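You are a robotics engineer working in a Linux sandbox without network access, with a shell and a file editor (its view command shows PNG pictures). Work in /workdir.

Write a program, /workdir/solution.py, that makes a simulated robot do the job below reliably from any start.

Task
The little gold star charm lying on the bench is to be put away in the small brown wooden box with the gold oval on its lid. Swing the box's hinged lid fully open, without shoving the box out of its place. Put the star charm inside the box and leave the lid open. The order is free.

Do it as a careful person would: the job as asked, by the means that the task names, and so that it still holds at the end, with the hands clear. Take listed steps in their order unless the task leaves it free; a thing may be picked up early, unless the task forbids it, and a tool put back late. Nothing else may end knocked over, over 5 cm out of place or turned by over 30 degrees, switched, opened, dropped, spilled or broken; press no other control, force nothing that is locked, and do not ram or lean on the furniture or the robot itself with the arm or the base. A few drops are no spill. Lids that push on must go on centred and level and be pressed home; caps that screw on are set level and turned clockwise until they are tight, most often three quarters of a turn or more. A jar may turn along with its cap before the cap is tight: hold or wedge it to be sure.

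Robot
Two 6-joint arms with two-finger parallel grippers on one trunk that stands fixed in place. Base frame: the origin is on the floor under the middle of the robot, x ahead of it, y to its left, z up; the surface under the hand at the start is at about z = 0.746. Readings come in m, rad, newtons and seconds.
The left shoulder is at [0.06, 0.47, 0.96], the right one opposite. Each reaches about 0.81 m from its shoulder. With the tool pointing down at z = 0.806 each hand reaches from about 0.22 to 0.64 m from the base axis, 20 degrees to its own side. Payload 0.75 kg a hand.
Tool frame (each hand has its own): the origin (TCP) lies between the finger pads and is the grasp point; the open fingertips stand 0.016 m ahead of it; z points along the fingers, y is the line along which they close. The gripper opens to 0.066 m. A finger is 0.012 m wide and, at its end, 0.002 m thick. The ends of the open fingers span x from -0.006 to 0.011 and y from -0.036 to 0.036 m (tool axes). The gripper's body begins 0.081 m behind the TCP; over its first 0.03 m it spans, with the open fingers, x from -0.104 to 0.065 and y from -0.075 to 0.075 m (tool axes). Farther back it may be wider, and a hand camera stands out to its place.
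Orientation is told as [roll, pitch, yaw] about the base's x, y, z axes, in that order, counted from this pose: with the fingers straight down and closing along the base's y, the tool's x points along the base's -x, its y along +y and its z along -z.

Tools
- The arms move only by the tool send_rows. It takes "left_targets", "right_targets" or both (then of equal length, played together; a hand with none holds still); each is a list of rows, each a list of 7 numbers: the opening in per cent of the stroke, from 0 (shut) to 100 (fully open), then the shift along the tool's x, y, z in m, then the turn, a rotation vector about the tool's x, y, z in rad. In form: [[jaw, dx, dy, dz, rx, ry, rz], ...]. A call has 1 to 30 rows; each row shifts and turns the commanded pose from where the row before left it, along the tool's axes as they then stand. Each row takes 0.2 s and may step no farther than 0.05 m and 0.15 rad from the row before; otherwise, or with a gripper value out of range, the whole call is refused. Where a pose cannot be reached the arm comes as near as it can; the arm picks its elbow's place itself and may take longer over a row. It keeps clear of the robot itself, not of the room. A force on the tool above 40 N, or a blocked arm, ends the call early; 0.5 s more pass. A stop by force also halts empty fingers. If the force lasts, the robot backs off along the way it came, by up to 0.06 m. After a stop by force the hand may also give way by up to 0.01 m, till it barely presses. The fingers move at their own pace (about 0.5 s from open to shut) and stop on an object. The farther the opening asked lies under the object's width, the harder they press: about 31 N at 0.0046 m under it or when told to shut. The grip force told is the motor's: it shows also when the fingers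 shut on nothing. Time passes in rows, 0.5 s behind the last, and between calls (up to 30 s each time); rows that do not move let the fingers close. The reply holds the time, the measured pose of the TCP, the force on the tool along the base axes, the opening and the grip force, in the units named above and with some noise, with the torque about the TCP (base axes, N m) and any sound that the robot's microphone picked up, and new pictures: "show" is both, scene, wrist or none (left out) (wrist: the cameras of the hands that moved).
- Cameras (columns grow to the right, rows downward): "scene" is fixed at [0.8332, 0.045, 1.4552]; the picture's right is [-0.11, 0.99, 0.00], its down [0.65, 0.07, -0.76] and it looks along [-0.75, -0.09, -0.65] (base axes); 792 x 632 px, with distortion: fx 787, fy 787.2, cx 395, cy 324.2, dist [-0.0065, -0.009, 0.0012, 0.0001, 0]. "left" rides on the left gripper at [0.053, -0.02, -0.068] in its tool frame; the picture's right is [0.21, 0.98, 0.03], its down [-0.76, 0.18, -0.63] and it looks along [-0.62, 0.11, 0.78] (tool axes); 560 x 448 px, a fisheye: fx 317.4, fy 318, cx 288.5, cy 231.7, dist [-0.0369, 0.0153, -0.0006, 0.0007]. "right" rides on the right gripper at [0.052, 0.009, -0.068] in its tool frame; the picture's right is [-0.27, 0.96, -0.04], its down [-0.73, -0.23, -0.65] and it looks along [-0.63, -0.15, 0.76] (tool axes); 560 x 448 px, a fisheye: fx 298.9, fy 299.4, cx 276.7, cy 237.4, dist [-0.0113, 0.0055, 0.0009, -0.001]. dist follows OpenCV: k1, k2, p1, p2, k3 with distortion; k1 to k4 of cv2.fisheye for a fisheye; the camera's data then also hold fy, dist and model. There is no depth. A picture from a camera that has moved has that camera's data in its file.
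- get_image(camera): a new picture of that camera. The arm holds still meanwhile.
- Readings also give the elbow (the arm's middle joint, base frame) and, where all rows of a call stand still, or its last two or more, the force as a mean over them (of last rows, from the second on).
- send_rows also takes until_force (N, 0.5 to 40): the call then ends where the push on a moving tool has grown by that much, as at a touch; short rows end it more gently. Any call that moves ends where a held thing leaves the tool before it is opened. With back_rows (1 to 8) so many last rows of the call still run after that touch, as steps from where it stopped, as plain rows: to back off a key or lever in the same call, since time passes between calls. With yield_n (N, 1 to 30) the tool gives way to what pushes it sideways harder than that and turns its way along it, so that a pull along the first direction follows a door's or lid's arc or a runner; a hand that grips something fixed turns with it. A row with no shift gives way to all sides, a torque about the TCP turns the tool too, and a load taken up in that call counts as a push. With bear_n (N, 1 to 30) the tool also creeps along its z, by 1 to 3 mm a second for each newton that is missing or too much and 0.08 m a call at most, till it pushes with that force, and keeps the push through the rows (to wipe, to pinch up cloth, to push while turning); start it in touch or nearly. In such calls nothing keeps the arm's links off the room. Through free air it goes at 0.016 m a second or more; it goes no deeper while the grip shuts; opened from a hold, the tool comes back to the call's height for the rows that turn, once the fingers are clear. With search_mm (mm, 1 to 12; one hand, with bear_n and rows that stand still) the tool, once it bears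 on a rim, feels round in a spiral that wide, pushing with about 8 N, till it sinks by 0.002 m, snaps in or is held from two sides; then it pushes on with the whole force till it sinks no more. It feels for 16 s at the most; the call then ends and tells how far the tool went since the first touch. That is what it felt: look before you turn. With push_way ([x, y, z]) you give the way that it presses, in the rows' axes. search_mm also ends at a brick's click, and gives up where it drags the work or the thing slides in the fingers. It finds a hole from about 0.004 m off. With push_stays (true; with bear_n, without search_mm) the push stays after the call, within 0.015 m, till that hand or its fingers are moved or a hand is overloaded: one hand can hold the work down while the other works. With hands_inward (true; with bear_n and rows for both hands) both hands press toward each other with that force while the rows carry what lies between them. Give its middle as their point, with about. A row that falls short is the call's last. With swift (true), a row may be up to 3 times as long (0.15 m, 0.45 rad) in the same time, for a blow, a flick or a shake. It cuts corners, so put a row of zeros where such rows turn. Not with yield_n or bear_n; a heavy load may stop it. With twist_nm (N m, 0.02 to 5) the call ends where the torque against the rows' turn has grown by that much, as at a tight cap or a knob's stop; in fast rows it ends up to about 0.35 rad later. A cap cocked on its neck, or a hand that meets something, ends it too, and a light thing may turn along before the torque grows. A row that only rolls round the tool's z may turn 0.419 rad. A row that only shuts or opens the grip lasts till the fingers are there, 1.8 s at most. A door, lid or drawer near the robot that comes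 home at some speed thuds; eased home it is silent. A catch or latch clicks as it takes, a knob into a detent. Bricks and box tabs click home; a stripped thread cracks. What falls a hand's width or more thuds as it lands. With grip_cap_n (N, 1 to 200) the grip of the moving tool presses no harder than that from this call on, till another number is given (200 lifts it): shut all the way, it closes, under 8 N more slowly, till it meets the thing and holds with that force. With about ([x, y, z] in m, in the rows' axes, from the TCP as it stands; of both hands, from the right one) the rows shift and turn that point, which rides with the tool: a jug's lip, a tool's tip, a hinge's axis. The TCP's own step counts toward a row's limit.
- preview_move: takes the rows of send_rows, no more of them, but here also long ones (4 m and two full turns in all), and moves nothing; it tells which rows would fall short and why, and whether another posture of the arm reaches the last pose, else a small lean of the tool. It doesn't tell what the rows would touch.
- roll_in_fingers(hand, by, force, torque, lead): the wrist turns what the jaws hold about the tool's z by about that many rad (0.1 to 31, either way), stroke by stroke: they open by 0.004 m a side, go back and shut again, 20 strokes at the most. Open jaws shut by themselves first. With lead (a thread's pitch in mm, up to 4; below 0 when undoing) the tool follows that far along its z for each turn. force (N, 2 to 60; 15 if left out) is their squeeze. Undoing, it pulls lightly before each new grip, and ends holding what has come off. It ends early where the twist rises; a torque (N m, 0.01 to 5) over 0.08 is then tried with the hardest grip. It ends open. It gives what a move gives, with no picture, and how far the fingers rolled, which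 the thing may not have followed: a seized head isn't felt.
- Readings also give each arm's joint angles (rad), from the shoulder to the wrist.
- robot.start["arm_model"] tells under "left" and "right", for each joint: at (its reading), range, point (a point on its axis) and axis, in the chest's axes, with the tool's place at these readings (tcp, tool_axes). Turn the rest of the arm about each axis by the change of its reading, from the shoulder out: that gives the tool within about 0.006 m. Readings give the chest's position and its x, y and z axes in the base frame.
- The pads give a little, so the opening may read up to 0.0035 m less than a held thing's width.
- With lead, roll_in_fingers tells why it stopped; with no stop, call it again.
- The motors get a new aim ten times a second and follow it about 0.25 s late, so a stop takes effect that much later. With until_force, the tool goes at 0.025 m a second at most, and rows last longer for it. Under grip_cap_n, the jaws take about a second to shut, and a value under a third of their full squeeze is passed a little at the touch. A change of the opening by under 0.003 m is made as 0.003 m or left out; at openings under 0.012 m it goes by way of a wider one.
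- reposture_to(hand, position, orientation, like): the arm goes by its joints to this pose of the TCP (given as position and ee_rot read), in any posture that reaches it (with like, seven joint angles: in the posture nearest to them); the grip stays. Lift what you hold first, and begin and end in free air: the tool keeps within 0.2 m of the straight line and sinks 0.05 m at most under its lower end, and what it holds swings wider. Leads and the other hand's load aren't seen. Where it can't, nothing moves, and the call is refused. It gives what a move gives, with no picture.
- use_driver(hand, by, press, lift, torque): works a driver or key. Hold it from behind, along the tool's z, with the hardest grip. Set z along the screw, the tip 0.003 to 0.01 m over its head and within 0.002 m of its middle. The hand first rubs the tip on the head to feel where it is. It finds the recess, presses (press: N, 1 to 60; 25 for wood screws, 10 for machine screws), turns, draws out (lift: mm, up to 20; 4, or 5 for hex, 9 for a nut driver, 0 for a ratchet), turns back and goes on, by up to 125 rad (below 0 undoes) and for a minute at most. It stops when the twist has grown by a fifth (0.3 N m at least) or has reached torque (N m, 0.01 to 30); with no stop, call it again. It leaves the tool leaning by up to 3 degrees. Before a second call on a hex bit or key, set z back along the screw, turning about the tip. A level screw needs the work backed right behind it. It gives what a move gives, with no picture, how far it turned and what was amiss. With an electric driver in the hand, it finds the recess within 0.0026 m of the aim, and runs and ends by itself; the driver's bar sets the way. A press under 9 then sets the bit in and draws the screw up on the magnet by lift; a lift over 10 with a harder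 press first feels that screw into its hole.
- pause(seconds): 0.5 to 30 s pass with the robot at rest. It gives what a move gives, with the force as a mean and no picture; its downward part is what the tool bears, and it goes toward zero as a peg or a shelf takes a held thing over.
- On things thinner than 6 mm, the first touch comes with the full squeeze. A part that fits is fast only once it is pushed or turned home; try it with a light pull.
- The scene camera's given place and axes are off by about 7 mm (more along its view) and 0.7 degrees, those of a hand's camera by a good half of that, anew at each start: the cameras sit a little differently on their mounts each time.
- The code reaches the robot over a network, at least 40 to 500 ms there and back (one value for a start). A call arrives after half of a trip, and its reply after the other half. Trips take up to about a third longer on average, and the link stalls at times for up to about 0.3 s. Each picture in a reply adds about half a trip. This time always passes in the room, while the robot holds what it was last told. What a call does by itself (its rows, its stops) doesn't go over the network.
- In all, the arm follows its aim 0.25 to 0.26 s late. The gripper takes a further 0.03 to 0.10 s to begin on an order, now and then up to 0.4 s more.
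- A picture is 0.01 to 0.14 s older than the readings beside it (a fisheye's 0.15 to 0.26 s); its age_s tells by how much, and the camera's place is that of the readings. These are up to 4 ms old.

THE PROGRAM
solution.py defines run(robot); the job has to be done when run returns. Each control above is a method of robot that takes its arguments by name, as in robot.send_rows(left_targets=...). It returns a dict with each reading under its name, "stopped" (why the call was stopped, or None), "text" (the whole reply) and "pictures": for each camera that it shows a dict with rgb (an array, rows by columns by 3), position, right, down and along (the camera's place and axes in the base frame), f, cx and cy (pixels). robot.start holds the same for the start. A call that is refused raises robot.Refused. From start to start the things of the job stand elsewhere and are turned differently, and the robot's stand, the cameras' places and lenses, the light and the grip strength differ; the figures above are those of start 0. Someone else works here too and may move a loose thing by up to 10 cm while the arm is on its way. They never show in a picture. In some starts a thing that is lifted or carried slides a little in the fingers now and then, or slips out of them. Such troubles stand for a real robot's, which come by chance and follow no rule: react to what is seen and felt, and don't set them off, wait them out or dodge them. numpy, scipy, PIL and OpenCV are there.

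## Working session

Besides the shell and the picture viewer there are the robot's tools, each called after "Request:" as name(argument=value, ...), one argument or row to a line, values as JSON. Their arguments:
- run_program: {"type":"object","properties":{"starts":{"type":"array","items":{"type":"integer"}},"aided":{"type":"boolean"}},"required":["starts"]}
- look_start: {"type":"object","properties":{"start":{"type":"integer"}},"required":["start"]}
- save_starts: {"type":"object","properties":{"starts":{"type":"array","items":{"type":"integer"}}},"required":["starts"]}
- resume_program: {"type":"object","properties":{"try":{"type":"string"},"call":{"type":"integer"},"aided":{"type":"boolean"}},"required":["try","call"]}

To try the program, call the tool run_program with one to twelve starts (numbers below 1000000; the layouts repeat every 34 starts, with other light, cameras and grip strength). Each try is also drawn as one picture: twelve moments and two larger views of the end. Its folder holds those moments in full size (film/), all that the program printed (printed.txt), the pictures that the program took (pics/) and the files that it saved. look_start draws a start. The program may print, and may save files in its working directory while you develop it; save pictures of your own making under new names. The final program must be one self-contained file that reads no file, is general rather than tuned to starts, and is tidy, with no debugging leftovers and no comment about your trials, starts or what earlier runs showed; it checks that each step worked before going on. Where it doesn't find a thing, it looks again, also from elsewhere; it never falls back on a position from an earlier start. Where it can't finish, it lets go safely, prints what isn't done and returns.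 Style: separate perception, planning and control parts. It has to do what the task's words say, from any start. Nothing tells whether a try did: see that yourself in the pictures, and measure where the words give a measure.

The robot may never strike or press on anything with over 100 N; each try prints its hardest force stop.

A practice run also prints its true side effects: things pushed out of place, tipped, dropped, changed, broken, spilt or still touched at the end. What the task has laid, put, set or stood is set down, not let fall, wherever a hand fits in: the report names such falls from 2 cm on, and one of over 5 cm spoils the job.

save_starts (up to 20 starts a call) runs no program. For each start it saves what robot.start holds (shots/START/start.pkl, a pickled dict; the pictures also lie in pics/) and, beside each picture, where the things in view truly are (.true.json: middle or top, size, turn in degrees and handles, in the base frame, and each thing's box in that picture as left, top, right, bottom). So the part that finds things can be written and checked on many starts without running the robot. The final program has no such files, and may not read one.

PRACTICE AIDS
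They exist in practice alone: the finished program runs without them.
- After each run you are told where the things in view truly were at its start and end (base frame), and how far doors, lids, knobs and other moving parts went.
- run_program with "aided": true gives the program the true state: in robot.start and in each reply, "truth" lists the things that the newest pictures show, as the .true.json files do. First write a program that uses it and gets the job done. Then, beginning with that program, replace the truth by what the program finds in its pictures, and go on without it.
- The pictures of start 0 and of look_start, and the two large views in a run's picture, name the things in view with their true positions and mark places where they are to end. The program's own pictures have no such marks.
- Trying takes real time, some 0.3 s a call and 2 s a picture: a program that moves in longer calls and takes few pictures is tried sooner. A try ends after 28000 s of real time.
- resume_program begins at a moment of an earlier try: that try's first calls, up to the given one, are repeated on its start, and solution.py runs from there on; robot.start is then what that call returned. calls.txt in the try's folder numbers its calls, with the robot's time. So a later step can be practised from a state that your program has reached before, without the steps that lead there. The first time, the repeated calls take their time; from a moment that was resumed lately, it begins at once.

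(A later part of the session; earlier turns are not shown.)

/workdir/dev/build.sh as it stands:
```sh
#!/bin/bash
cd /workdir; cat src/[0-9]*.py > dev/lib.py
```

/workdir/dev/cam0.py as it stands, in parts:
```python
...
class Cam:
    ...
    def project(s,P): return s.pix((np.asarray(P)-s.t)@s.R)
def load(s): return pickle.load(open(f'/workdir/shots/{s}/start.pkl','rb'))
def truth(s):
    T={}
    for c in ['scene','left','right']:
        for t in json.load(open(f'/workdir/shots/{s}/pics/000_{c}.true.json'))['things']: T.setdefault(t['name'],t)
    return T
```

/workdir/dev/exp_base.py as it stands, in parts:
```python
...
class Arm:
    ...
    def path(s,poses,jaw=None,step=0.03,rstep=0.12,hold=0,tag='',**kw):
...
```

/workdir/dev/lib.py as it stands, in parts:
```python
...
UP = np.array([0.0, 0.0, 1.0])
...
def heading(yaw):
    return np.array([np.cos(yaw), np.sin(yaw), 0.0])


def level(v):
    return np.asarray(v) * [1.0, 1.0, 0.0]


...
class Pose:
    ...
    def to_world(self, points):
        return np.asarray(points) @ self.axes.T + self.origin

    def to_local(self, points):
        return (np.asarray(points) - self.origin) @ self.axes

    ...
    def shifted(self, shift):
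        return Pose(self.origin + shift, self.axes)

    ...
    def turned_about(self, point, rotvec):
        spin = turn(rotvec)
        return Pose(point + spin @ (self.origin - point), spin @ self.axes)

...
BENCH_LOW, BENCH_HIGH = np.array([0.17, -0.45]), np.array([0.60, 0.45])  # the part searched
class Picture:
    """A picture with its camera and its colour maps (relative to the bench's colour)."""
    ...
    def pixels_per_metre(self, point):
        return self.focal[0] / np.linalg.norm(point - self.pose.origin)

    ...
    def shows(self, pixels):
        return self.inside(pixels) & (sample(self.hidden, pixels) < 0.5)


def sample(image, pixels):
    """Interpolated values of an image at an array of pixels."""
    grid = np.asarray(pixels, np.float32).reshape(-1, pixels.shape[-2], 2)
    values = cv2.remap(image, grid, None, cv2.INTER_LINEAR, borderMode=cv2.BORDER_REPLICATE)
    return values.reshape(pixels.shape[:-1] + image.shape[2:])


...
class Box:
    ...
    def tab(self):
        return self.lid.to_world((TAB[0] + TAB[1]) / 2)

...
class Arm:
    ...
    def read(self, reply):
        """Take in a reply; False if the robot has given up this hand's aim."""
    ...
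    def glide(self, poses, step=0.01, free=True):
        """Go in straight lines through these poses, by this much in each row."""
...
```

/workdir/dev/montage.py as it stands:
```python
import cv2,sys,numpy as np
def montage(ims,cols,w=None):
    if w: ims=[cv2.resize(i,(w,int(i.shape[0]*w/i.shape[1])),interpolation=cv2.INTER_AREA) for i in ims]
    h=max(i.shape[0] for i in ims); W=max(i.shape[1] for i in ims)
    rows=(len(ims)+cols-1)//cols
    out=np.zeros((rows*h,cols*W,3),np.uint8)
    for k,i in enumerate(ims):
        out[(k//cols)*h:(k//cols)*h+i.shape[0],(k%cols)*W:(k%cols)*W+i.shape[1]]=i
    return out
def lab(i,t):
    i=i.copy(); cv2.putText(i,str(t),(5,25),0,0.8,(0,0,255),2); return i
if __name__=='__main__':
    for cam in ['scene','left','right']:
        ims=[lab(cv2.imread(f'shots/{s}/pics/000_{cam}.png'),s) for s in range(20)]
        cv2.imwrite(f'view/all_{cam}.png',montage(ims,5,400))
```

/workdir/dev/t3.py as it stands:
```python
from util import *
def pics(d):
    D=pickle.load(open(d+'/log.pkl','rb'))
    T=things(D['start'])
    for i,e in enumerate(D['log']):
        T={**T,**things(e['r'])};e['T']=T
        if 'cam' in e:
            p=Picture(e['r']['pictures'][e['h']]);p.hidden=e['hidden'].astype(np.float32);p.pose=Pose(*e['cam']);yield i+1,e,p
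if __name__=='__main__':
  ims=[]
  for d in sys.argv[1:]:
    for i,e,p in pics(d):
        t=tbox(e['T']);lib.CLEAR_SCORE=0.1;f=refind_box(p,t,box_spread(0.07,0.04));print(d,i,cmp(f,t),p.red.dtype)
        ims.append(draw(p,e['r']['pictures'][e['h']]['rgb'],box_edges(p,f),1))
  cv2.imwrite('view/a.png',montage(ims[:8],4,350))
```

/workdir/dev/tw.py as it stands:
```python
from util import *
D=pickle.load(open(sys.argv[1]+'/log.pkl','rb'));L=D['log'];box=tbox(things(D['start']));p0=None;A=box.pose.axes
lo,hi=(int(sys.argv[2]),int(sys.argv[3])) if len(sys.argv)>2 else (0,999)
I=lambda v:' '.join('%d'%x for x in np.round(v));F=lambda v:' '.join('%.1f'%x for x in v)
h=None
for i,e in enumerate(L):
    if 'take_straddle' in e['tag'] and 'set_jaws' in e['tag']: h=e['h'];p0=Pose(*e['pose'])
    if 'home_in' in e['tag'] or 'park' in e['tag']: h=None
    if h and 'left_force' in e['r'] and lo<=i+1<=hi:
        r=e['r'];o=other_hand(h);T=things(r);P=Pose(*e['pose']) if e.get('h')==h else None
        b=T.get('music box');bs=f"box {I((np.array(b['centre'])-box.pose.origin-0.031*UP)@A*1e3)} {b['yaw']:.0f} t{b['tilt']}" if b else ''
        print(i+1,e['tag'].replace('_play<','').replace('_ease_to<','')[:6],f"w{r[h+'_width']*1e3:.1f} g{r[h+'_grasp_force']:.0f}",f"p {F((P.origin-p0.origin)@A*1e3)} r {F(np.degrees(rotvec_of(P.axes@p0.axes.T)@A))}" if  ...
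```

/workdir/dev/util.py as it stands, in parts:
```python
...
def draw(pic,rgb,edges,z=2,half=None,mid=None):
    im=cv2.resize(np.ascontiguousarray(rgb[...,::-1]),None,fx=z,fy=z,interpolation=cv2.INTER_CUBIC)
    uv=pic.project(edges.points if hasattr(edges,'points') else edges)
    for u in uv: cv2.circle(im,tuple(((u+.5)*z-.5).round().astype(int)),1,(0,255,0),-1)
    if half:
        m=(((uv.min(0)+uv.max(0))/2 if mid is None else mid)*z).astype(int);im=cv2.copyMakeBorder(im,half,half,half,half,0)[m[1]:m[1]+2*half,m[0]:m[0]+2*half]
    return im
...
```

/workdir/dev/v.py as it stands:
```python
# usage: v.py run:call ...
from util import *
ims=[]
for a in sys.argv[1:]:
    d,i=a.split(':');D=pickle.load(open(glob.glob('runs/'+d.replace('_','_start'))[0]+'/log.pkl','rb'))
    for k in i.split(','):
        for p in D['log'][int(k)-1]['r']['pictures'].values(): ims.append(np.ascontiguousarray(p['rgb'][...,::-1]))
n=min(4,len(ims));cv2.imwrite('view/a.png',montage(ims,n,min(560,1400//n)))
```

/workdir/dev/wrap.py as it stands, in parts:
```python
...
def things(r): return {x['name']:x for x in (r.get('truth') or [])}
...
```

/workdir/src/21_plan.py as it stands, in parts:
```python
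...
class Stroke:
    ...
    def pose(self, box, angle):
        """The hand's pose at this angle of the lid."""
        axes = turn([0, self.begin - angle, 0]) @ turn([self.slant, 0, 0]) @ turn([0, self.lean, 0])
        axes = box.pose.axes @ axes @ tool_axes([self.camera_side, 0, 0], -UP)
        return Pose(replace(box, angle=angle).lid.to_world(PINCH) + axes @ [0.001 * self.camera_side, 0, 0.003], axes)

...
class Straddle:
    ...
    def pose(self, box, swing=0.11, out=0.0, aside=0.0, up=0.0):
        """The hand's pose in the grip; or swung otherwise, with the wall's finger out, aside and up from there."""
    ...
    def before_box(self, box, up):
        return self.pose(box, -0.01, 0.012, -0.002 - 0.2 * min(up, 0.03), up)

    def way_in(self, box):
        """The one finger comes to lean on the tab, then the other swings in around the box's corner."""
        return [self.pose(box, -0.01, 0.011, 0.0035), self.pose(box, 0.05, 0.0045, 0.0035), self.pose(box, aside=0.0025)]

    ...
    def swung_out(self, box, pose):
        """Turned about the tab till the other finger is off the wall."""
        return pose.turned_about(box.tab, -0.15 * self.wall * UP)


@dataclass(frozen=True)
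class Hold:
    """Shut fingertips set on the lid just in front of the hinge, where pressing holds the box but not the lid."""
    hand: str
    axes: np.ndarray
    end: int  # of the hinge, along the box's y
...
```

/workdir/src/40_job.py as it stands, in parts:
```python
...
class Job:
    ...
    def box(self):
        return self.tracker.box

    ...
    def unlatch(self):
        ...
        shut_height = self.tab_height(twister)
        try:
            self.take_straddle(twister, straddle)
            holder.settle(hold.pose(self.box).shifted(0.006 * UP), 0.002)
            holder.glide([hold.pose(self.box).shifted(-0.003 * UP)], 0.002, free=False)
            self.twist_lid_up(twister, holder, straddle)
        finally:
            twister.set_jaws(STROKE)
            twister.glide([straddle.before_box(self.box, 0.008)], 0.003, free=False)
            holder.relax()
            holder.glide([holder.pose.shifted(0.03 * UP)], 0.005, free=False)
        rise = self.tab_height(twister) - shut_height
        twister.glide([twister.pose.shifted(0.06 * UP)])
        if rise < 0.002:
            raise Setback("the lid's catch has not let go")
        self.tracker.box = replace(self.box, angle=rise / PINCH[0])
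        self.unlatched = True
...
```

```bash
cd /workdir; for d in $(ls -d runs/* | tail -2); do grep -h -e 'grip off' -e '!!' $d/out.txt | cut -c1-90; python dev/tw.py $d | grep -v -e bear_d ; done
```

```text
   k grip off [0.3 1.1 0.2] [ 0.3  0.1 -0.1] w 65.3 bend 0.73
29 set_ja w65.3 g7 p 0.0 0.0 0.0 r 0.0 0.0 0.0 F 11 -17 0 T 0.2 H 1 1 6 lid 0.0 box -1 1 1 99 t0 
31 glide< w65.3 g6 - F 10 -16 -1 T 0.2 H 1 2 5 lid 0.0 box -1 1 1 99 t0 
32 glide< w65.3 g6 - F 10 -16 0 T 0.1 H -2 0 10 lid 0.0 box -1 1 1 99 t0 
34 set_ja w64.9 g21 p 0.4 -0.0 0.0 r 0.0 -0.2 0.1 F 12 -19 -1 T 0.0 H 4 8 21 lid 0.0 box -1 1 1 99 t0 
36 urge<t w65.0 g22 p 0.6 -0.2 -0.0 r -0.5 -0.1 0.2 F 15 -23 1 T 1.4 H 4 8 22 lid 0.1 box -1 1 0 99 t0 
39 urge<t w65.8 g22 p 2.8 -2.5 0.1 r -2.3 -0.1 -0.1 F 15 -21 0 T 1.4 H 5 9 27 lid 0.1 box 1 0 0 98 t0 
41 urge<t w66.1 g22 p 3.1 -3.3 1.1 r -3.9 -0.5 0.0 F 15 -20 0 T 1.6 H 5 9 27 lid 0.8 box 1 0 0 98 t0 
43 urge<t w66.4 g22 p 4.0 -4.3 2.3 r -6.1 -0.6 -0.6 F 17 -21 -3 T 2.2 H 4 8 27 lid 2.4 box 1 -1 0 97 t0 
45 set_ja w66.5 g1 p 4.0 -4.4 2.2 r -6.2 -0.6 -0.6 F 12 -14 -5 T 1.8 H 4 8 27 lid 2.4 box 1 -1 0 97 t0 
46 urge<t w66.2 g0 p 6.3 -8.7 8.7 r -7.1 -0.1 -8.6 F -11 16 1 T 0.3 H -2 5 29 lid 2.7 box 2 -2 3 95 t4 
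47 set_ja w66.1 g0 p 6.9 -8.8 8.8 r -7.2 -0.1 -9.5 F -8 15 2 T 0.5 H -2 5 30 lid 2.8 box 2 -2 3 95 t4 
48 glide< w66.0 g0 p 7.6 -7.1 9.8 r -0.6 -0.6 -6.4 F -14 25 1 T -0.4 H 3 4 25 lid 3.1 box 4 -3 1 95 t1 
49 relax< w66.0 g0 - F -15 26 1 T -0.4 H -1 -4 -3 lid 3.1 box 4 -3 0 95 t0 
50 glide< w66.0 g0 - F -16 25 0 T -0.4 H 1 1 -9 lid 3.1 box 4 -3 0 95 t0 
52 glide< w66.0 g0 p 7.1 -7.7 66.5 r 0.1 -0.0 -6.7 F -1 2 -9 T -0.4 H 1 0 -9 lid 33.4 box 11 -2 0 95 t0 
   k grip off [ 0.1 -2.  -0.7] [-0.   0.   0.5] w 65.0 bend 2.0
29 set_ja w65.0 g8 p 0.0 0.0 0.0 r 0.0 0.0 0.0 F 9 8 4 T -0.2 H 4 -2 6 lid 0.0 box 0 -1 0 -167 t0 
31 glide< w65.0 g8 - F 9 9 3 T -0.3 H -15 13 2 lid 0.0 box 0 -1 0 -167 t0 
32 glide< w65.0 g7 - F 10 8 3 T -0.1 H 3 -4 11 lid 0.0 box 0 -1 0 -167 t0 
36 set_ja w64.7 g20 p -0.4 0.3 0.5 r 0.0 -0.0 -0.0 F 11 7 2 T -0.6 H 14 -13 26 lid 0.0 box 0 -1 0 -167 t0 
38 urge<t w64.7 g19 p -1.3 0.4 1.7 r 0.5 -0.3 -0.2 F 9 6 1 T -1.1 H 14 -14 27 lid 0.1 box 0 -1 0 -167 t1 
39 urge<t w65.0 g20 p -1.0 0.9 2.3 r 1.5 -0.2 -0.1 F 8 4 1 T -1.2 H 18 -17 28 lid 0.1 box -1 -1 1 -167 t2 
40 urge<t w65.7 g20 p -0.6 2.0 2.9 r 2.8 -0.1 0.0 F 8 5 1 T -1.3 H 18 -16 28 lid 0.1 box 0 -1 1 -167 t2 
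42 urge<t w66.0 g20 p -0.5 2.5 3.0 r 4.2 -0.3 0.1 F 9 5 2 T -1.3 H 20 -18 28 lid 0.1 box 0 -1 1 -167 t2 
44 urge<t w66.3 g20 p -0.6 3.2 3.9 r 5.7 -0.2 0.1 F 6 5 0 T -1.5 H 19 -18 28 lid 1.0 box 0 -1 1 -167 t1 
46 urge<t w66.7 g20 p -0.4 3.8 4.6 r 7.2 -0.5 0.2 F 5 6 0 T -2.1 H 18 -17 29 lid 2.2 box 0 -1 1 -167 t1 
47 set_ja w66.7 g1 p -0.3 3.8 4.6 r 7.3 -0.5 0.2 F 7 6 0 T -2.0 H 18 -17 28 lid 2.3 box 0 -1 1 -167 t1 
48 urge<t w66.0 g0 p 3.3 2.2 3.7 r 8.2 0.3 11.7 F -6 -6 -7 T 0.1 H 17 -17 29 lid 2.4 box -4 -2 0 -169 t1 
49 set_ja w66.0 g0 p 3.6 1.9 3.6 r 8.2 0.2 12.4 F -5 -8 -8 T 0.3 H 17 -18 30 lid 2.4 box -4 -2 0 -169 t1 
50 glide< w66.0 g0 p 8.0 5.6 8.2 r -0.0 0.1 6.7 F -10 -9 -6 T 0.2 H 18 -17 29 lid 2.4 box -4 -2 0 -169 t1 
51 relax< w66.0 g0 - F -11 -10 -6 T 0.3 H 3 -4 -2 lid 2.6 box -3 -2 0 -169 t0 
52 glide< w66.0 g0 - F -12 -9 -6 T 0.3 H -3 3 -11 lid 2.6 box -3 -2 0 -169 t0 
54 glide< w66.0 g0 p 8.9 5.1 67.9 r -0.4 0.1 7.1 F 2 0 -11 T -0.1 H -4 2 -9 lid 2.6 box -3 -2 0 -169 t0 
```

```bash
cd /workdir; python - <<'E'
p='src/21_plan.py';s=open(p).read()
s=s.replace('''        return pose.turned_about(box.tab, -0.15 * self.wall * UP)
''','''        return pose.turned_about(box.tab, -0.15 * self.wall * UP)

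    def way_out(self, box, pose):
        """From wherever the grip has got to: off the wall, then off the tab."""
        drift = pose.to_world(self.pose(box).to_local(box.tab)) - box.tab
        off_wall = self.way_in(box)[0].shifted(level(drift) + max(drift[2], 0.002) * UP)
        return [off_wall, off_wall.shifted(0.012 * box.front - 0.007 * self.wall * box.side + 0.003 * UP)]
''')
open(p,'w').write(s)
p='src/40_job.py';s=open(p).read()
s=s.replace("twister.glide([straddle.before_box(self.box, 0.008)], 0.003, free=False)","twister.glide(straddle.way_out(self.box, twister.pose), 0.003, free=False)")
open(p,'w').write(s)
import sys;sys.path.insert(0,'dev')
from util import *
for d in ('034_start1','032_start1'):
  L=pickle.load(open(f'runs/{d}/log.pkl','rb'))['log'];last=0.5
  for i,e in enumerate(L):
    c=things(e['r']).get('music box crank',{}).get('now')
    if c is not None and abs(c-last)>0.5: print(d,i+1,e['tag'],c);last=c
E
python dev/v.py 025_3:$(grep -c '' /dev/null; python - <<'E'
E
) 2>/dev/null; python - <<'E'
import sys;sys.path.insert(0,'dev')
from t3 import *
ims=[]
for d in ('runs/025_start3','runs/027_start0'):
    for i,e,p in list(pics(d))[-2:]:
        T=e['T']['star charm'];c=np.array(T['centre']);print(d,i,T)
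        ims.append(draw(p,e['r']['pictures'][e['h']]['rgb'],c[None],3,170))
cv2.imwrite('view/a.png',montage(ims,4,340))
E
```

```text
034_start1 48 glide<unlatch 1.1
034_start1 49 _ease_to<relax<unlatch 7.9
032_start1 106 _play<glide<unlatch 1.5
032_start1 133 _play<glide -8.3
runs/025_start3 88 {'name': 'star charm', 'centre': [0.348, -0.269, 0.757], 'size': [0.025, 0.027, 0.006], 'yaw': 166.0, 'tilt': 0, 'foot_top_z': [0.754, 0.76]}
runs/025_start3 90 {'name': 'star charm', 'centre': [0.348, -0.269, 0.757], 'size': [0.025, 0.027, 0.006], 'yaw': 166.0, 'tilt': 0, 'foot_top_z': [0.754, 0.76]}
runs/027_start0 37 {'name': 'star charm', 'centre': [0.416, -0.213, 0.749], 'size': [0.025, 0.027, 0.006], 'yaw': -110.0, 'tilt': 0, 'foot_top_z': [0.746, 0.752]}
runs/027_start0 39 {'name': 'star charm', 'centre': [0.416, -0.213, 0.749], 'size': [0.025, 0.027, 0.006], 'yaw': -110.0, 'tilt': 0, 'foot_top_z': [0.746, 0.752]}
```

View /workdir/view/a.png

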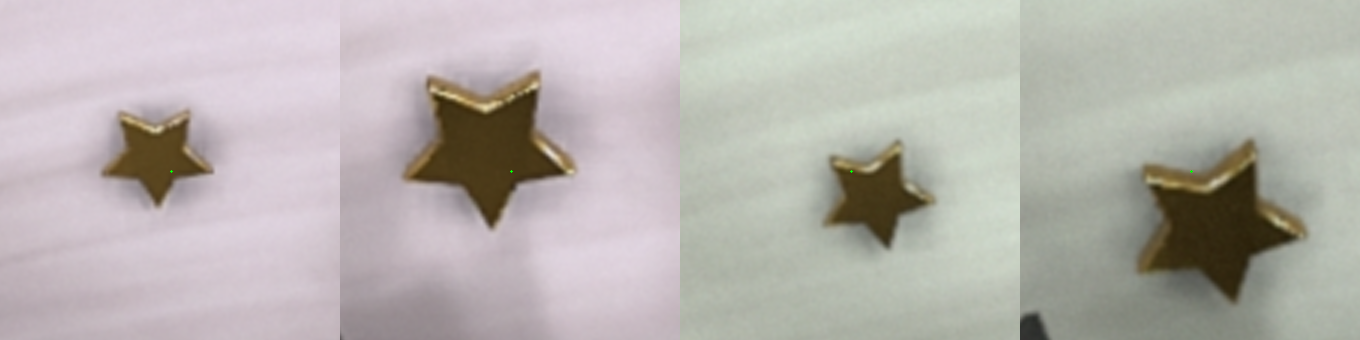

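```bash
cd /workdir; cat > src/13_star.py <<'E'
# ---- the star

STAR_RADII = np.array([0.0142, 0.007])  # to its points and to its notches
STAR_HEIGHT = 0.006
POINT_TO_POINT = 2 * np.pi / 5


@dataclass(frozen=True)
class Star:
    middle: np.ndarray
    yaw: float  # of one of its points
    score: float = 0.0  # how well the picture matched its silhouette


def plane_grid(low, high, z, cell):
    return np.stack(np.meshgrid(*(np.arange(a, b + cell / 2, cell) for a, b in zip(low, high)), z), -1)[:, :, 0]


def gold_map(picture, grid):
    """How golden the picture is at the points of a grid, and where it shows them."""
    pixels = picture.project(grid)
    shown = picture.shows(pixels)
    gold = np.clip(sample(picture.yellow, pixels) / 0.35, -0.2, 1) * shown
    return gold.astype(np.float32), shown


def star_silhouette(view, yaw, size, cell, half):
    """The star as it shows on the level through its middle, when seen along the view."""
    corners = np.array([size * STAR_RADII[k % 2] * heading(yaw + k * POINT_TO_POINT / 2)[:2] for k in range(10)])
    shape = np.zeros((3 * (2 * half + 1),) * 2, np.uint8)
    for height in np.linspace(-0.4, 0.4, 7) * STAR_HEIGHT:
        outline = (corners + height * view[:2] / view[2]) / cell
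        cv2.fillPoly(shape, [np.round(16 * (3 * (outline + half) + 1)).astype(np.int32)], 255, shift=4)
    return cv2.resize(shape.astype(np.float32) / 255, None, fx=1 / 3, fy=1 / 3, interpolation=cv2.INTER_AREA)


def fit_star(picture, near):
    """Match the star's silhouette around this point."""
    cell, half, slack = 0.0007, 28, 10
    grid = plane_grid(near[:2] - cell * (half + slack), near[:2] + cell * (half + slack), near[2], cell)
    gold, _ = gold_map(picture, grid)
    view, blur = near - picture.pose.origin, 1.0 / (cell * picture.pixels_per_metre(near))

    def match(yaw, size):
        shape = cv2.GaussianBlur(star_silhouette(view, yaw, size, cell, half), (0, 0), blur)
        _, score, _, (column, row) = cv2.minMaxLoc(cv2.matchTemplate(gold, shape, cv2.TM_CCOEFF_NORMED))
        return Star(grid[row + half, column + half], yaw, score)

    rough = [match(yaw, 1.0) for yaw in np.arange(8) * POINT_TO_POINT / 8]
    best, worst = max(rough, key=lambda s: s.score), min(rough, key=lambda s: s.score)
    fits = [match(best.yaw + step, size) for step in np.linspace(-0.08, 0.08, 5) for size in (0.9, 1.0, 1.1)]
    star = max(fits, key=lambda s: s.score)
    return star, best.score - worst.score


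def find_stars(picture, z, low=BENCH_LOW, high=BENCH_HIGH):
    """What looks like the star on this part of the level z, the likeliest first."""
    cell = 0.002
    grid = plane_grid(low, high, z + STAR_HEIGHT / 2, cell)
    gold, _ = gold_map(picture, grid)
    spots = cv2.GaussianBlur(gold, (0, 0), 0.005 / cell) - cv2.GaussianBlur(gold, (0, 0), 0.014 / cell)
    peaks = (spots > 0.08) & (spots == cv2.dilate(spots, np.ones((9, 9), np.uint8)))
    stars = [fit_star(picture, near) for near in grid[peaks][np.argsort(-spots[peaks])[:12]]]
    return sorted(stars, key=lambda star: -star[0].score - star[1])


E
cat > dev/s1.py <<'E'
from util import *
from t3 import pics
rows=[];ims=[]
def one(name,p,rgb,T,tol):
    c=np.array(T['centre']);t=time.time();S=find_stars(p,c[2]-0.003);t=time.time()-t
    if not p.shows(p.project(c[None]))[0]: vis=0
    else: vis=1
    good=[s for s in S if np.linalg.norm(s[0].middle-c)<tol];bad=[s for s in S if np.linalg.norm(s[0].middle-c)>=tol]
    g=good[0] if good else (Star(c,0,0),0);b=bad[0] if bad else (Star(c,0,0),0)
    dy=(np.degrees(g[0].yaw)-T['yaw']+36)%72-36
    rows.append((name,vis,p.pixels_per_metre(c),g[0].score,g[1],dy,b[0].score,b[1],t))
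    ims.append((g[0].score+g[1],vis,draw(p,rgb,g[0].middle[None],4,60),b[0].score+b[1],draw(p,rgb,b[0].middle[None],4,60)))
if sys.argv[1]=='scene':
  for s in list(range(20))+list(range(34,54))+list(range(340,360)):
    st=pickle.load(open(f'shots/{s}/start.pkl','rb'));T=truth(s)['star charm']
    one(s,Picture(st['pictures']['scene']),st['pictures']['scene']['rgb'],T,0.035)
else:
  for s in list(range(20))+list(range(34,54))+list(range(340,360)):
    st=pickle.load(open(f'shots/{s}/start.pkl','rb'));T=truth(s)['star charm']
    one(s,Picture(st['pictures']['right']),st['pictures']['right']['rgb'],T,0.06)
R=np.array([r[1:] for r in rows]);V=R[R[:,0]>0]
print(len(V),'ppm',np.percentile(V[:,1],[0,50,100]).round())
for n,k in (('score',2),('point',3),('dyaw',4)): print(n,np.percentile(V[:,k],[0,5,10,25,50,75,95]))
for n,k in (('bad score',5),('bad point',6),('t',7)): print(n,np.percentile(R[:,k],[25,50,75,90,100]))
print('beaten',[r[0] for r in rows if r[1] and r[3]+r[4]<r[6]+r[7]])
A=sorted([i for i in ims if i[1]],key=lambda i:i[0])[:11];B=sorted(ims,key=lambda i:-i[3])[:11]
cv2.imwrite('view/a.png',montage([a[2] for a in A]+[b[4] for b in B],11,120));print(np.array([a[0] for a in A]),np.array([b[3] for b in B]))
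E
sed -n 1,20p dev/cam0.py | grep -A6 'def truth'; bash dev/build.sh; python dev/s1.py scene; cp view/a.png view/b.png; python dev/s1.py hand; python -c "
import cv2,numpy as np
cv2.imwrite('view/a.png',np.vstack([cv2.imread('view/b.png'),cv2.imread('view/a.png')]))"
```

```text
def truth(s):
60 ppm [ 587.  954. 1089.]
score [0.   0.86 0.98 0.99 0.99 0.99 0.99]
point [0.   0.11 0.13 0.18 0.21 0.23 0.25]
dyaw [-36.   -36.   -35.43 -35.29  34.    35.    35.71]
bad score [0.77 0.8  0.85 0.87 0.92]
bad point [0.01 0.02 0.03 0.07 0.11]
t [0.18 0.18 0.19 0.19 0.23]
beaten [7, 15, 19]
[0.   0.72 0.74 1.06 1.07 1.09 1.12 1.12 1.14 1.14 1.14] [0.94 0.92 0.92 0.91 0.9  0.89 0.88 0.88 0.88 0.88 0.88]
55 ppm [658. 774. 979.]
score [0.   0.84 0.89 0.98 0.98 0.99 0.99]
point [0.   0.08 0.1  0.12 0.14 0.17 0.2 ]
dyaw [-36.   -35.71 -35.   -33.15  32.29  34.29  35.09]
bad score [0.74 0.82 0.9  0.92 0.94]
bad point [0.01 0.02 0.03 0.05 0.11]
t [0.18 0.19 0.19 0.19 0.22]
beaten [5]
[0.   0.89 0.89 0.94 0.98 1.01 1.02 1.02 1.05 1.07 1.08] [0.95 0.94 0.94 0.94 0.94 0.93 0.93 0.93 0.93 0.93 0.93]
```

View /workdir/view/a.png

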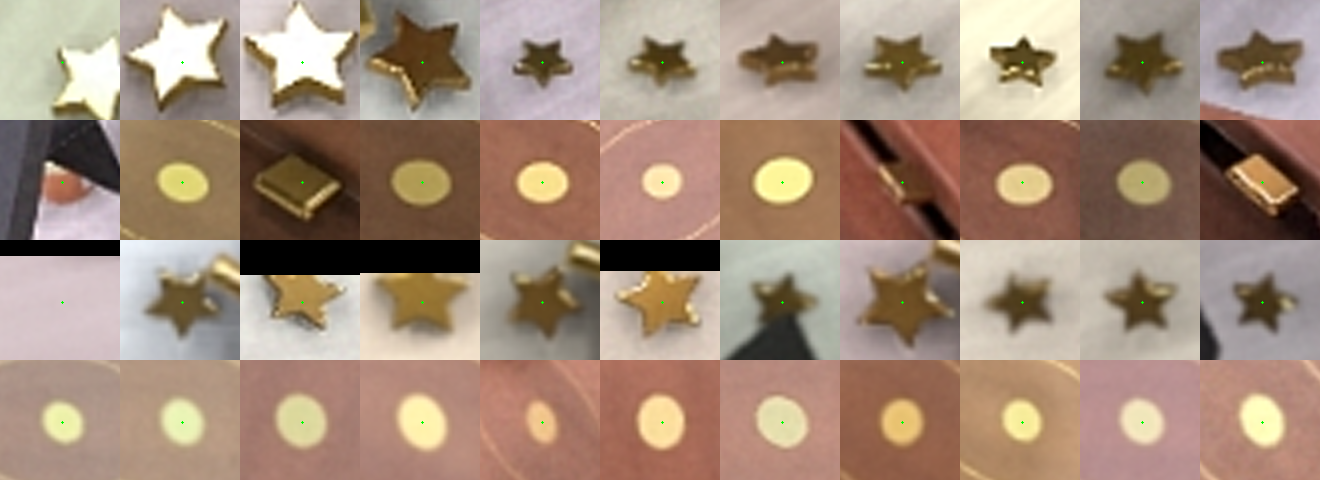

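```bash
cd /workdir && wc -l src/*.py && cat src/00_head.py src/10_picture.py src/11_fingers.py
```

```text
  104 src/00_head.py
  155 src/10_picture.py
   60 src/11_fingers.py
  245 src/12_box.py
   66 src/13_star.py
   41 src/14_track.py
  125 src/20_kin.py
  236 src/21_plan.py
  173 src/30_arm.py
  169 src/40_job.py
 1374 total
"""Open the wooden box's lid and put the gold star charm inside.

Perception fits models of the box, the star and the fingers to the pictures.
Planning picks the hand and the tool poses that reach and keep clear.
Control moves the soft arms there by eye and checks each step.
"""
import copy
import itertools
from dataclasses import dataclass, replace

import cv2
import numpy as np
from scipy.optimize import least_squares
from scipy.spatial.transform import Rotation

UP = np.array([0.0, 0.0, 1.0])
HANDS = ("left", "right")


def other_hand(hand):
    return HANDS[1 - HANDS.index(hand)]


# ================================================================== geometry

def unit(v):
    v = np.asarray(v, float)
    return v / (np.linalg.norm(v, axis=-1, keepdims=True) + 1e-12)


def turn(rotvec):
    return Rotation.from_rotvec(rotvec).as_matrix()


def rotvec_of(matrix):
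    return Rotation.from_matrix(matrix).as_rotvec()


def heading(yaw):
    return np.array([np.cos(yaw), np.sin(yaw), 0.0])


def level(v):
    return np.asarray(v) * [1.0, 1.0, 0.0]


@dataclass(frozen=True)
class Pose:
    """A frame: its origin and its axes (the columns)."""
    origin: np.ndarray
    axes: np.ndarray

    def to_world(self, points):
        return np.asarray(points) @ self.axes.T + self.origin

    def to_local(self, points):
        return (np.asarray(points) - self.origin) @ self.axes

    def inverse(self):
        return Pose(-self.origin @ self.axes, self.axes.T)

    def shifted(self, shift):
        return Pose(self.origin + shift, self.axes)

    def nudged(self, step):
        """Shifted by step[:3] and turned about its own origin by step[3:6]."""
        return Pose(self.origin + step[:3], turn(step[3:6]) @ self.axes)

    def turned_about(self, point, rotvec):
        spin = turn(rotvec)
        return Pose(point + spin @ (self.origin - point), spin @ self.axes)

    def step_to(self, other):
        return np.r_[other.origin - self.origin, rotvec_of(other.axes @ self.axes.T)]

    def __matmul__(self, other):
        return Pose(self.to_world(other.origin), self.axes @ other.axes)


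@dataclass(frozen=True)
class Block:
    """A cuboid, given by its lowest and highest corner in a frame."""
    pose: Pose
    low: np.ndarray
    high: np.ndarray

    def corners(self):
        return self.pose.to_world(list(itertools.product(*zip(self.low, self.high))))

    def distance(self, points):
        """How far the points lie outside; below zero inside."""
        local = self.pose.to_local(points)
        beyond = np.maximum(self.low - local, local - self.high)
        return np.linalg.norm(np.maximum(beyond, 0), axis=-1) + np.minimum(beyond.max(-1), 0)

    def entry(self, eye, points):
        """Where the lines from the eye (0) through the points (1) enter; inf if they miss."""
        start = self.pose.to_local(eye)
        way = self.pose.to_local(points) - start + 1e-12
        a, b = (self.low - start) / way, (self.high - start) / way
        near, far = np.minimum(a, b).max(-1), np.maximum(a, b).min(-1)
        return np.where((near < far) & (far > 0), near, np.inf)


# ================================================================ perception

BENCH_Z = 0.75  # rough height of the bench; the hand cameras measure the true one
BENCH_LOW, BENCH_HIGH = np.array([0.17, -0.45]), np.array([0.60, 0.45])  # the part searched


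class Picture:
    """A picture with its camera and its colour maps (relative to the bench's colour)."""

    def __init__(self, data):
        axes = Rotation.from_matrix(np.column_stack([data["right"], data["down"], data["along"]]))
        self.pose = Pose(np.array(data["position"], float), axes.as_matrix())
        self.focal = np.array([data["f"], data.get("fy", data["f"])])
        self.centre = np.array([data["cx"], data["cy"]])
        self.fisheye = data.get("model") == "fisheye"
        self.dist = np.array(data.get("dist", np.zeros(5)), float)
        self.size = np.array(data["rgb"].shape[1::-1])
        self.hidden = np.zeros(data["rgb"].shape[:2], np.float32)

        raw = cv2.GaussianBlur(np.asarray(data["rgb"], np.float32), (0, 0), 0.8)
        bench = self._bench_colour(raw)
        self.glare = cv2.erode((raw.min(2) > 249).astype(np.float32), np.ones((7, 7), np.uint8))
        self.rgb = raw / bench
        self.light = self.rgb.mean(2)
        log = np.log(self.rgb + 0.06)
        self.yellow, self.red = log[..., 1] - log[..., 2], log[..., 0] - log[..., 1]
        blue_lack = np.minimum(3 * np.log(bench[2] / (raw[..., 2] + 1)), 0.3)  # stands in where red is overexposed
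        self.red = np.where(raw[..., 0] > 251, np.maximum(self.red, blue_lack), self.red)

    def _bench_colour(self, raw):
        grid = np.stack(np.meshgrid(np.arange(0.24, 0.52, 0.008), np.arange(-0.4, 0.4, 0.008), BENCH_Z), -1)
        pixels = self.project(grid.reshape(-1, 3))
        pixels = pixels[self.inside(pixels)].astype(int)
        colours = raw[pixels[:, 1], pixels[:, 0]] if len(pixels) > 30 else raw[::8, ::8].reshape(-1, 3)
        darkest = colours.min(1)
        return np.median(colours[darkest >= 0.75 * np.percentile(darkest, 92)], axis=0) + 1e-3

    def seen_from(self, pose):
        """The same picture, with the camera taken to stand at this pose."""
        other = copy.copy(self)
        other.pose = pose
        return other

    def _distort(self, x, y):
        if self.fisheye:
            r2 = x * x + y * y
            gain = 1 + r2 * np.polyval(self.dist[3::-1], r2)
            return np.stack([x * gain, y * gain], -1)
        k1, k2, p1, p2, k3 = self.dist
        r2 = np.minimum(x * x + y * y, 1.0)
        gain = 1 + r2 * (k1 + r2 * (k2 + r2 * k3))
        return np.stack([x * gain + 2 * p1 * x * y + p2 * (r2 + 2 * x * x),
                         y * gain + 2 * p2 * x * y + p1 * (r2 + 2 * y * y)], -1)

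    def project(self, points):
        x, y, z = np.moveaxis(self.pose.to_local(points), -1, 0)
        if self.fisheye:
            r = np.hypot(x, y) + 1e-12
            scale = np.arctan2(r, z) / r
        else:
            scale = 1 / np.maximum(z, 1e-3)
        return self._distort(x * scale, y * scale) * self.focal + self.centre

    def ray(self, pixel):
        wanted = (np.asarray(pixel, float) - self.centre) / self.focal
        xy = wanted.copy()
        for _ in range(8):
            xy += wanted - self._distort(*xy)
        r = np.linalg.norm(xy) + 1e-12
        way = np.r_[xy * np.sin(r) / r, np.cos(r)] if self.fisheye else np.r_[xy, 1.0]
        return self.pose.axes @ unit(way)

    def on_level(self, pixel, z):
        """The point at height z that shows at this pixel."""
        ray = self.ray(pixel)
        return self.pose.origin + ray * (z - self.pose.origin[2]) / min(ray[2], -1e-3)

    def pixels_per_metre(self, point):
        return self.focal[0] / np.linalg.norm(point - self.pose.origin)

    def inside(self, pixels):
        ok = ((pixels >= 3) & (pixels <= self.size - 4)).all(-1)
        if self.fisheye:
            ok &= np.linalg.norm(pixels - self.centre, axis=-1) < 0.52 * self.size[0]
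        return ok

    def shows(self, pixels):
        return self.inside(pixels) & (sample(self.hidden, pixels) < 0.5)


def sample(image, pixels):
    """Interpolated values of an image at an array of pixels."""
    grid = np.asarray(pixels, np.float32).reshape(-1, pixels.shape[-2], 2)
    values = cv2.remap(image, grid, None, cv2.INTER_LINEAR, borderMode=cv2.BORDER_REPLICATE)
    return values.reshape(pixels.shape[:-1] + image.shape[2:])


@dataclass
class Edges:
    """Points on a model's edges, each with the edge's direction, its outer side and its kind."""
    points: np.ndarray
    along: np.ndarray
    outward: np.ndarray
    kinds: np.ndarray

    def __getitem__(self, keep):
        return Edges(self.points[keep], self.along[keep], self.outward[keep], self.kinds[keep])

    @staticmethod
    def of(points, along, outward, kind):
        return Edges(points, np.broadcast_to(along, points.shape), np.broadcast_to(outward, points.shape),
                     np.full(len(points), kind))

    @staticmethod
    def join(parts):
        return Edges(*(np.concatenate([getattr(p, name) for p in parts])
                       for name in ("points", "along", "outward", "kinds")))

    def in_picture(self, picture):
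        """Their pixels and the outward normals there."""
        pixels = picture.project(self.points)
        along = unit(picture.project(self.points + 1e-4 * self.along) - pixels)
        normals = along[:, ::-1] * [1, -1]
        outward = picture.project(self.points + 1e-4 * self.outward) - pixels
        return pixels, normals * np.sign((normals * outward).sum(1, keepdims=True))


def seek_edges(picture, edges, strength_of, reach):
    """Search across each edge point for the picture's edge.

    Gives the pixels found, the normals, the distances and the strengths (1 and more is a clear edge).
    """
    pixels, normals = edges.in_picture(picture)
    steps = np.linspace(-reach, reach, 41)

    def across(image, offset):
        return sample(image, pixels[:, None] + normals[:, None] * (steps + offset)[None, :, None])

    strength = strength_of(across, edges.kinds)
    best = (strength * np.exp(-0.5 * (steps / reach) ** 2)).argmax(1)
    peak = strength[np.arange(len(best)), best] * (np.abs(steps[best]) < reach)
    return pixels + normals * steps[best][:, None], normals, steps[best], peak


def robust_fit(misses_of, weights, state, spread, scale):
    """The state that makes the misses (pixels) small, held near zero by its expected spread."""
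    for _ in range(4):
        misses = misses_of(state)
        slopes = np.column_stack([(misses_of(state + 1e-3 * step) - misses) / 1e-3 for step in np.diag(spread)])
        w = weights / (1 + (misses / scale) ** 2) ** 2 / scale ** 2 / 4
        state = state - spread * np.linalg.solve(slopes.T @ (slopes * w[:, None]) + np.eye(len(state)),
                                                 slopes.T @ (w * misses) + state / spread)
    return state


# ---- the fingers, in the tool frame; y counts from the pad outward

FINGERTIP = np.array([0.0022, 0.0, 0.016])
FINGER_END = np.array([[0.0072, 0.0021, 0.016], [0.0072, 0.0001, 0.016],
                       [-0.0027, 0.0001, 0.016], [-0.0027, 0.0021, 0.016]])
FINGER_FLARE = np.array([[0.197, 0.437, -1], [0.197, 0.1, -1], [-0.356, 0.1, -1], [-0.356, 0.437, -1]])


def finger_section(width, side, back):
    """The four corners of a finger's cross-section so far behind its end."""
    return (FINGER_END + back * FINGER_FLARE + [0, width / 2, 0]) * [1, side, 1]


def finger_edges(width):
    parts = []
    for side in (-1, 1):
        end, rear = finger_section(width, side, 0), finger_section(width, side, 0.03)
        for a, b, count, outward in ((rear[0], end[0], 16, [1.0, 0, 0]), (end[1], end[2], 8, [0, -side, 0.0]),
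                                     (end[2], rear[2], 16, [0, -side, 0.0])):
            parts.append(Edges.of(a + np.linspace(0.1, 0.9, count)[:, None] * (b - a), unit(b - a), outward, "finger"))
    return Edges.join(parts)


def fit_camera_mount(picture, width):
    """Where a hand camera truly sits, from how it sees the fingers; the picture is in the tool frame.

    Gives the camera's pose and the share of the fingers' outline that agrees with it.
    """
    edges, given = finger_edges(width), picture.pose

    def contrast(shift):
        pixels, normals = edges.in_picture(picture.seen_from(given.shifted(shift)))
        outer, inner = (sample(picture.light, pixels + k * normals) for k in (4, -4))
        return np.mean((outer - inner) / (outer + inner + 0.1))

    def strength_of(across, _):
        return (across(picture.light, 1) - across(picture.light, -1)) / 0.08

    shift = max(itertools.product(np.arange(-0.012, 0.0121, 0.002), repeat=3), key=contrast)
    state, spread = np.r_[shift, 0, 0, 0], np.array([0.004] * 3 + [0.004] * 3)
    for reach in (8, 5, 3, 2):
        found, normals, _, strength = seek_edges(picture.seen_from(given.nudged(state)), edges, strength_of, reach)

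        def misses_of(step):
            return ((picture.seen_from(given.nudged(step)).project(edges.points) - found) * normals).sum(1)

        weights = np.clip(strength, 0, 1)
        state = robust_fit(misses_of, weights, state, spread, 0.45 * reach)
    return given.nudged(state), float(np.mean(weights * (np.abs(misses_of(state)) < 1.0)))


def finger_mask(picture, width):
    """Where the fingers hide the view; the picture is in the tool frame."""
    mask = np.zeros(picture.hidden.shape, np.uint8)
    for side, back in itertools.product((-1, 1), np.arange(0, 0.075, 0.005)):
        corners = np.vstack([finger_section(width, side, back), finger_section(width, side, back + 0.005)])
        cv2.fillConvexPoly(mask, cv2.convexHull(picture.project(corners).astype(np.int32)), 1)
    return cv2.dilate(mask, cv2.getStructuringElement(cv2.MORPH_ELLIPSE, (9, 9))).astype(np.float32)
```

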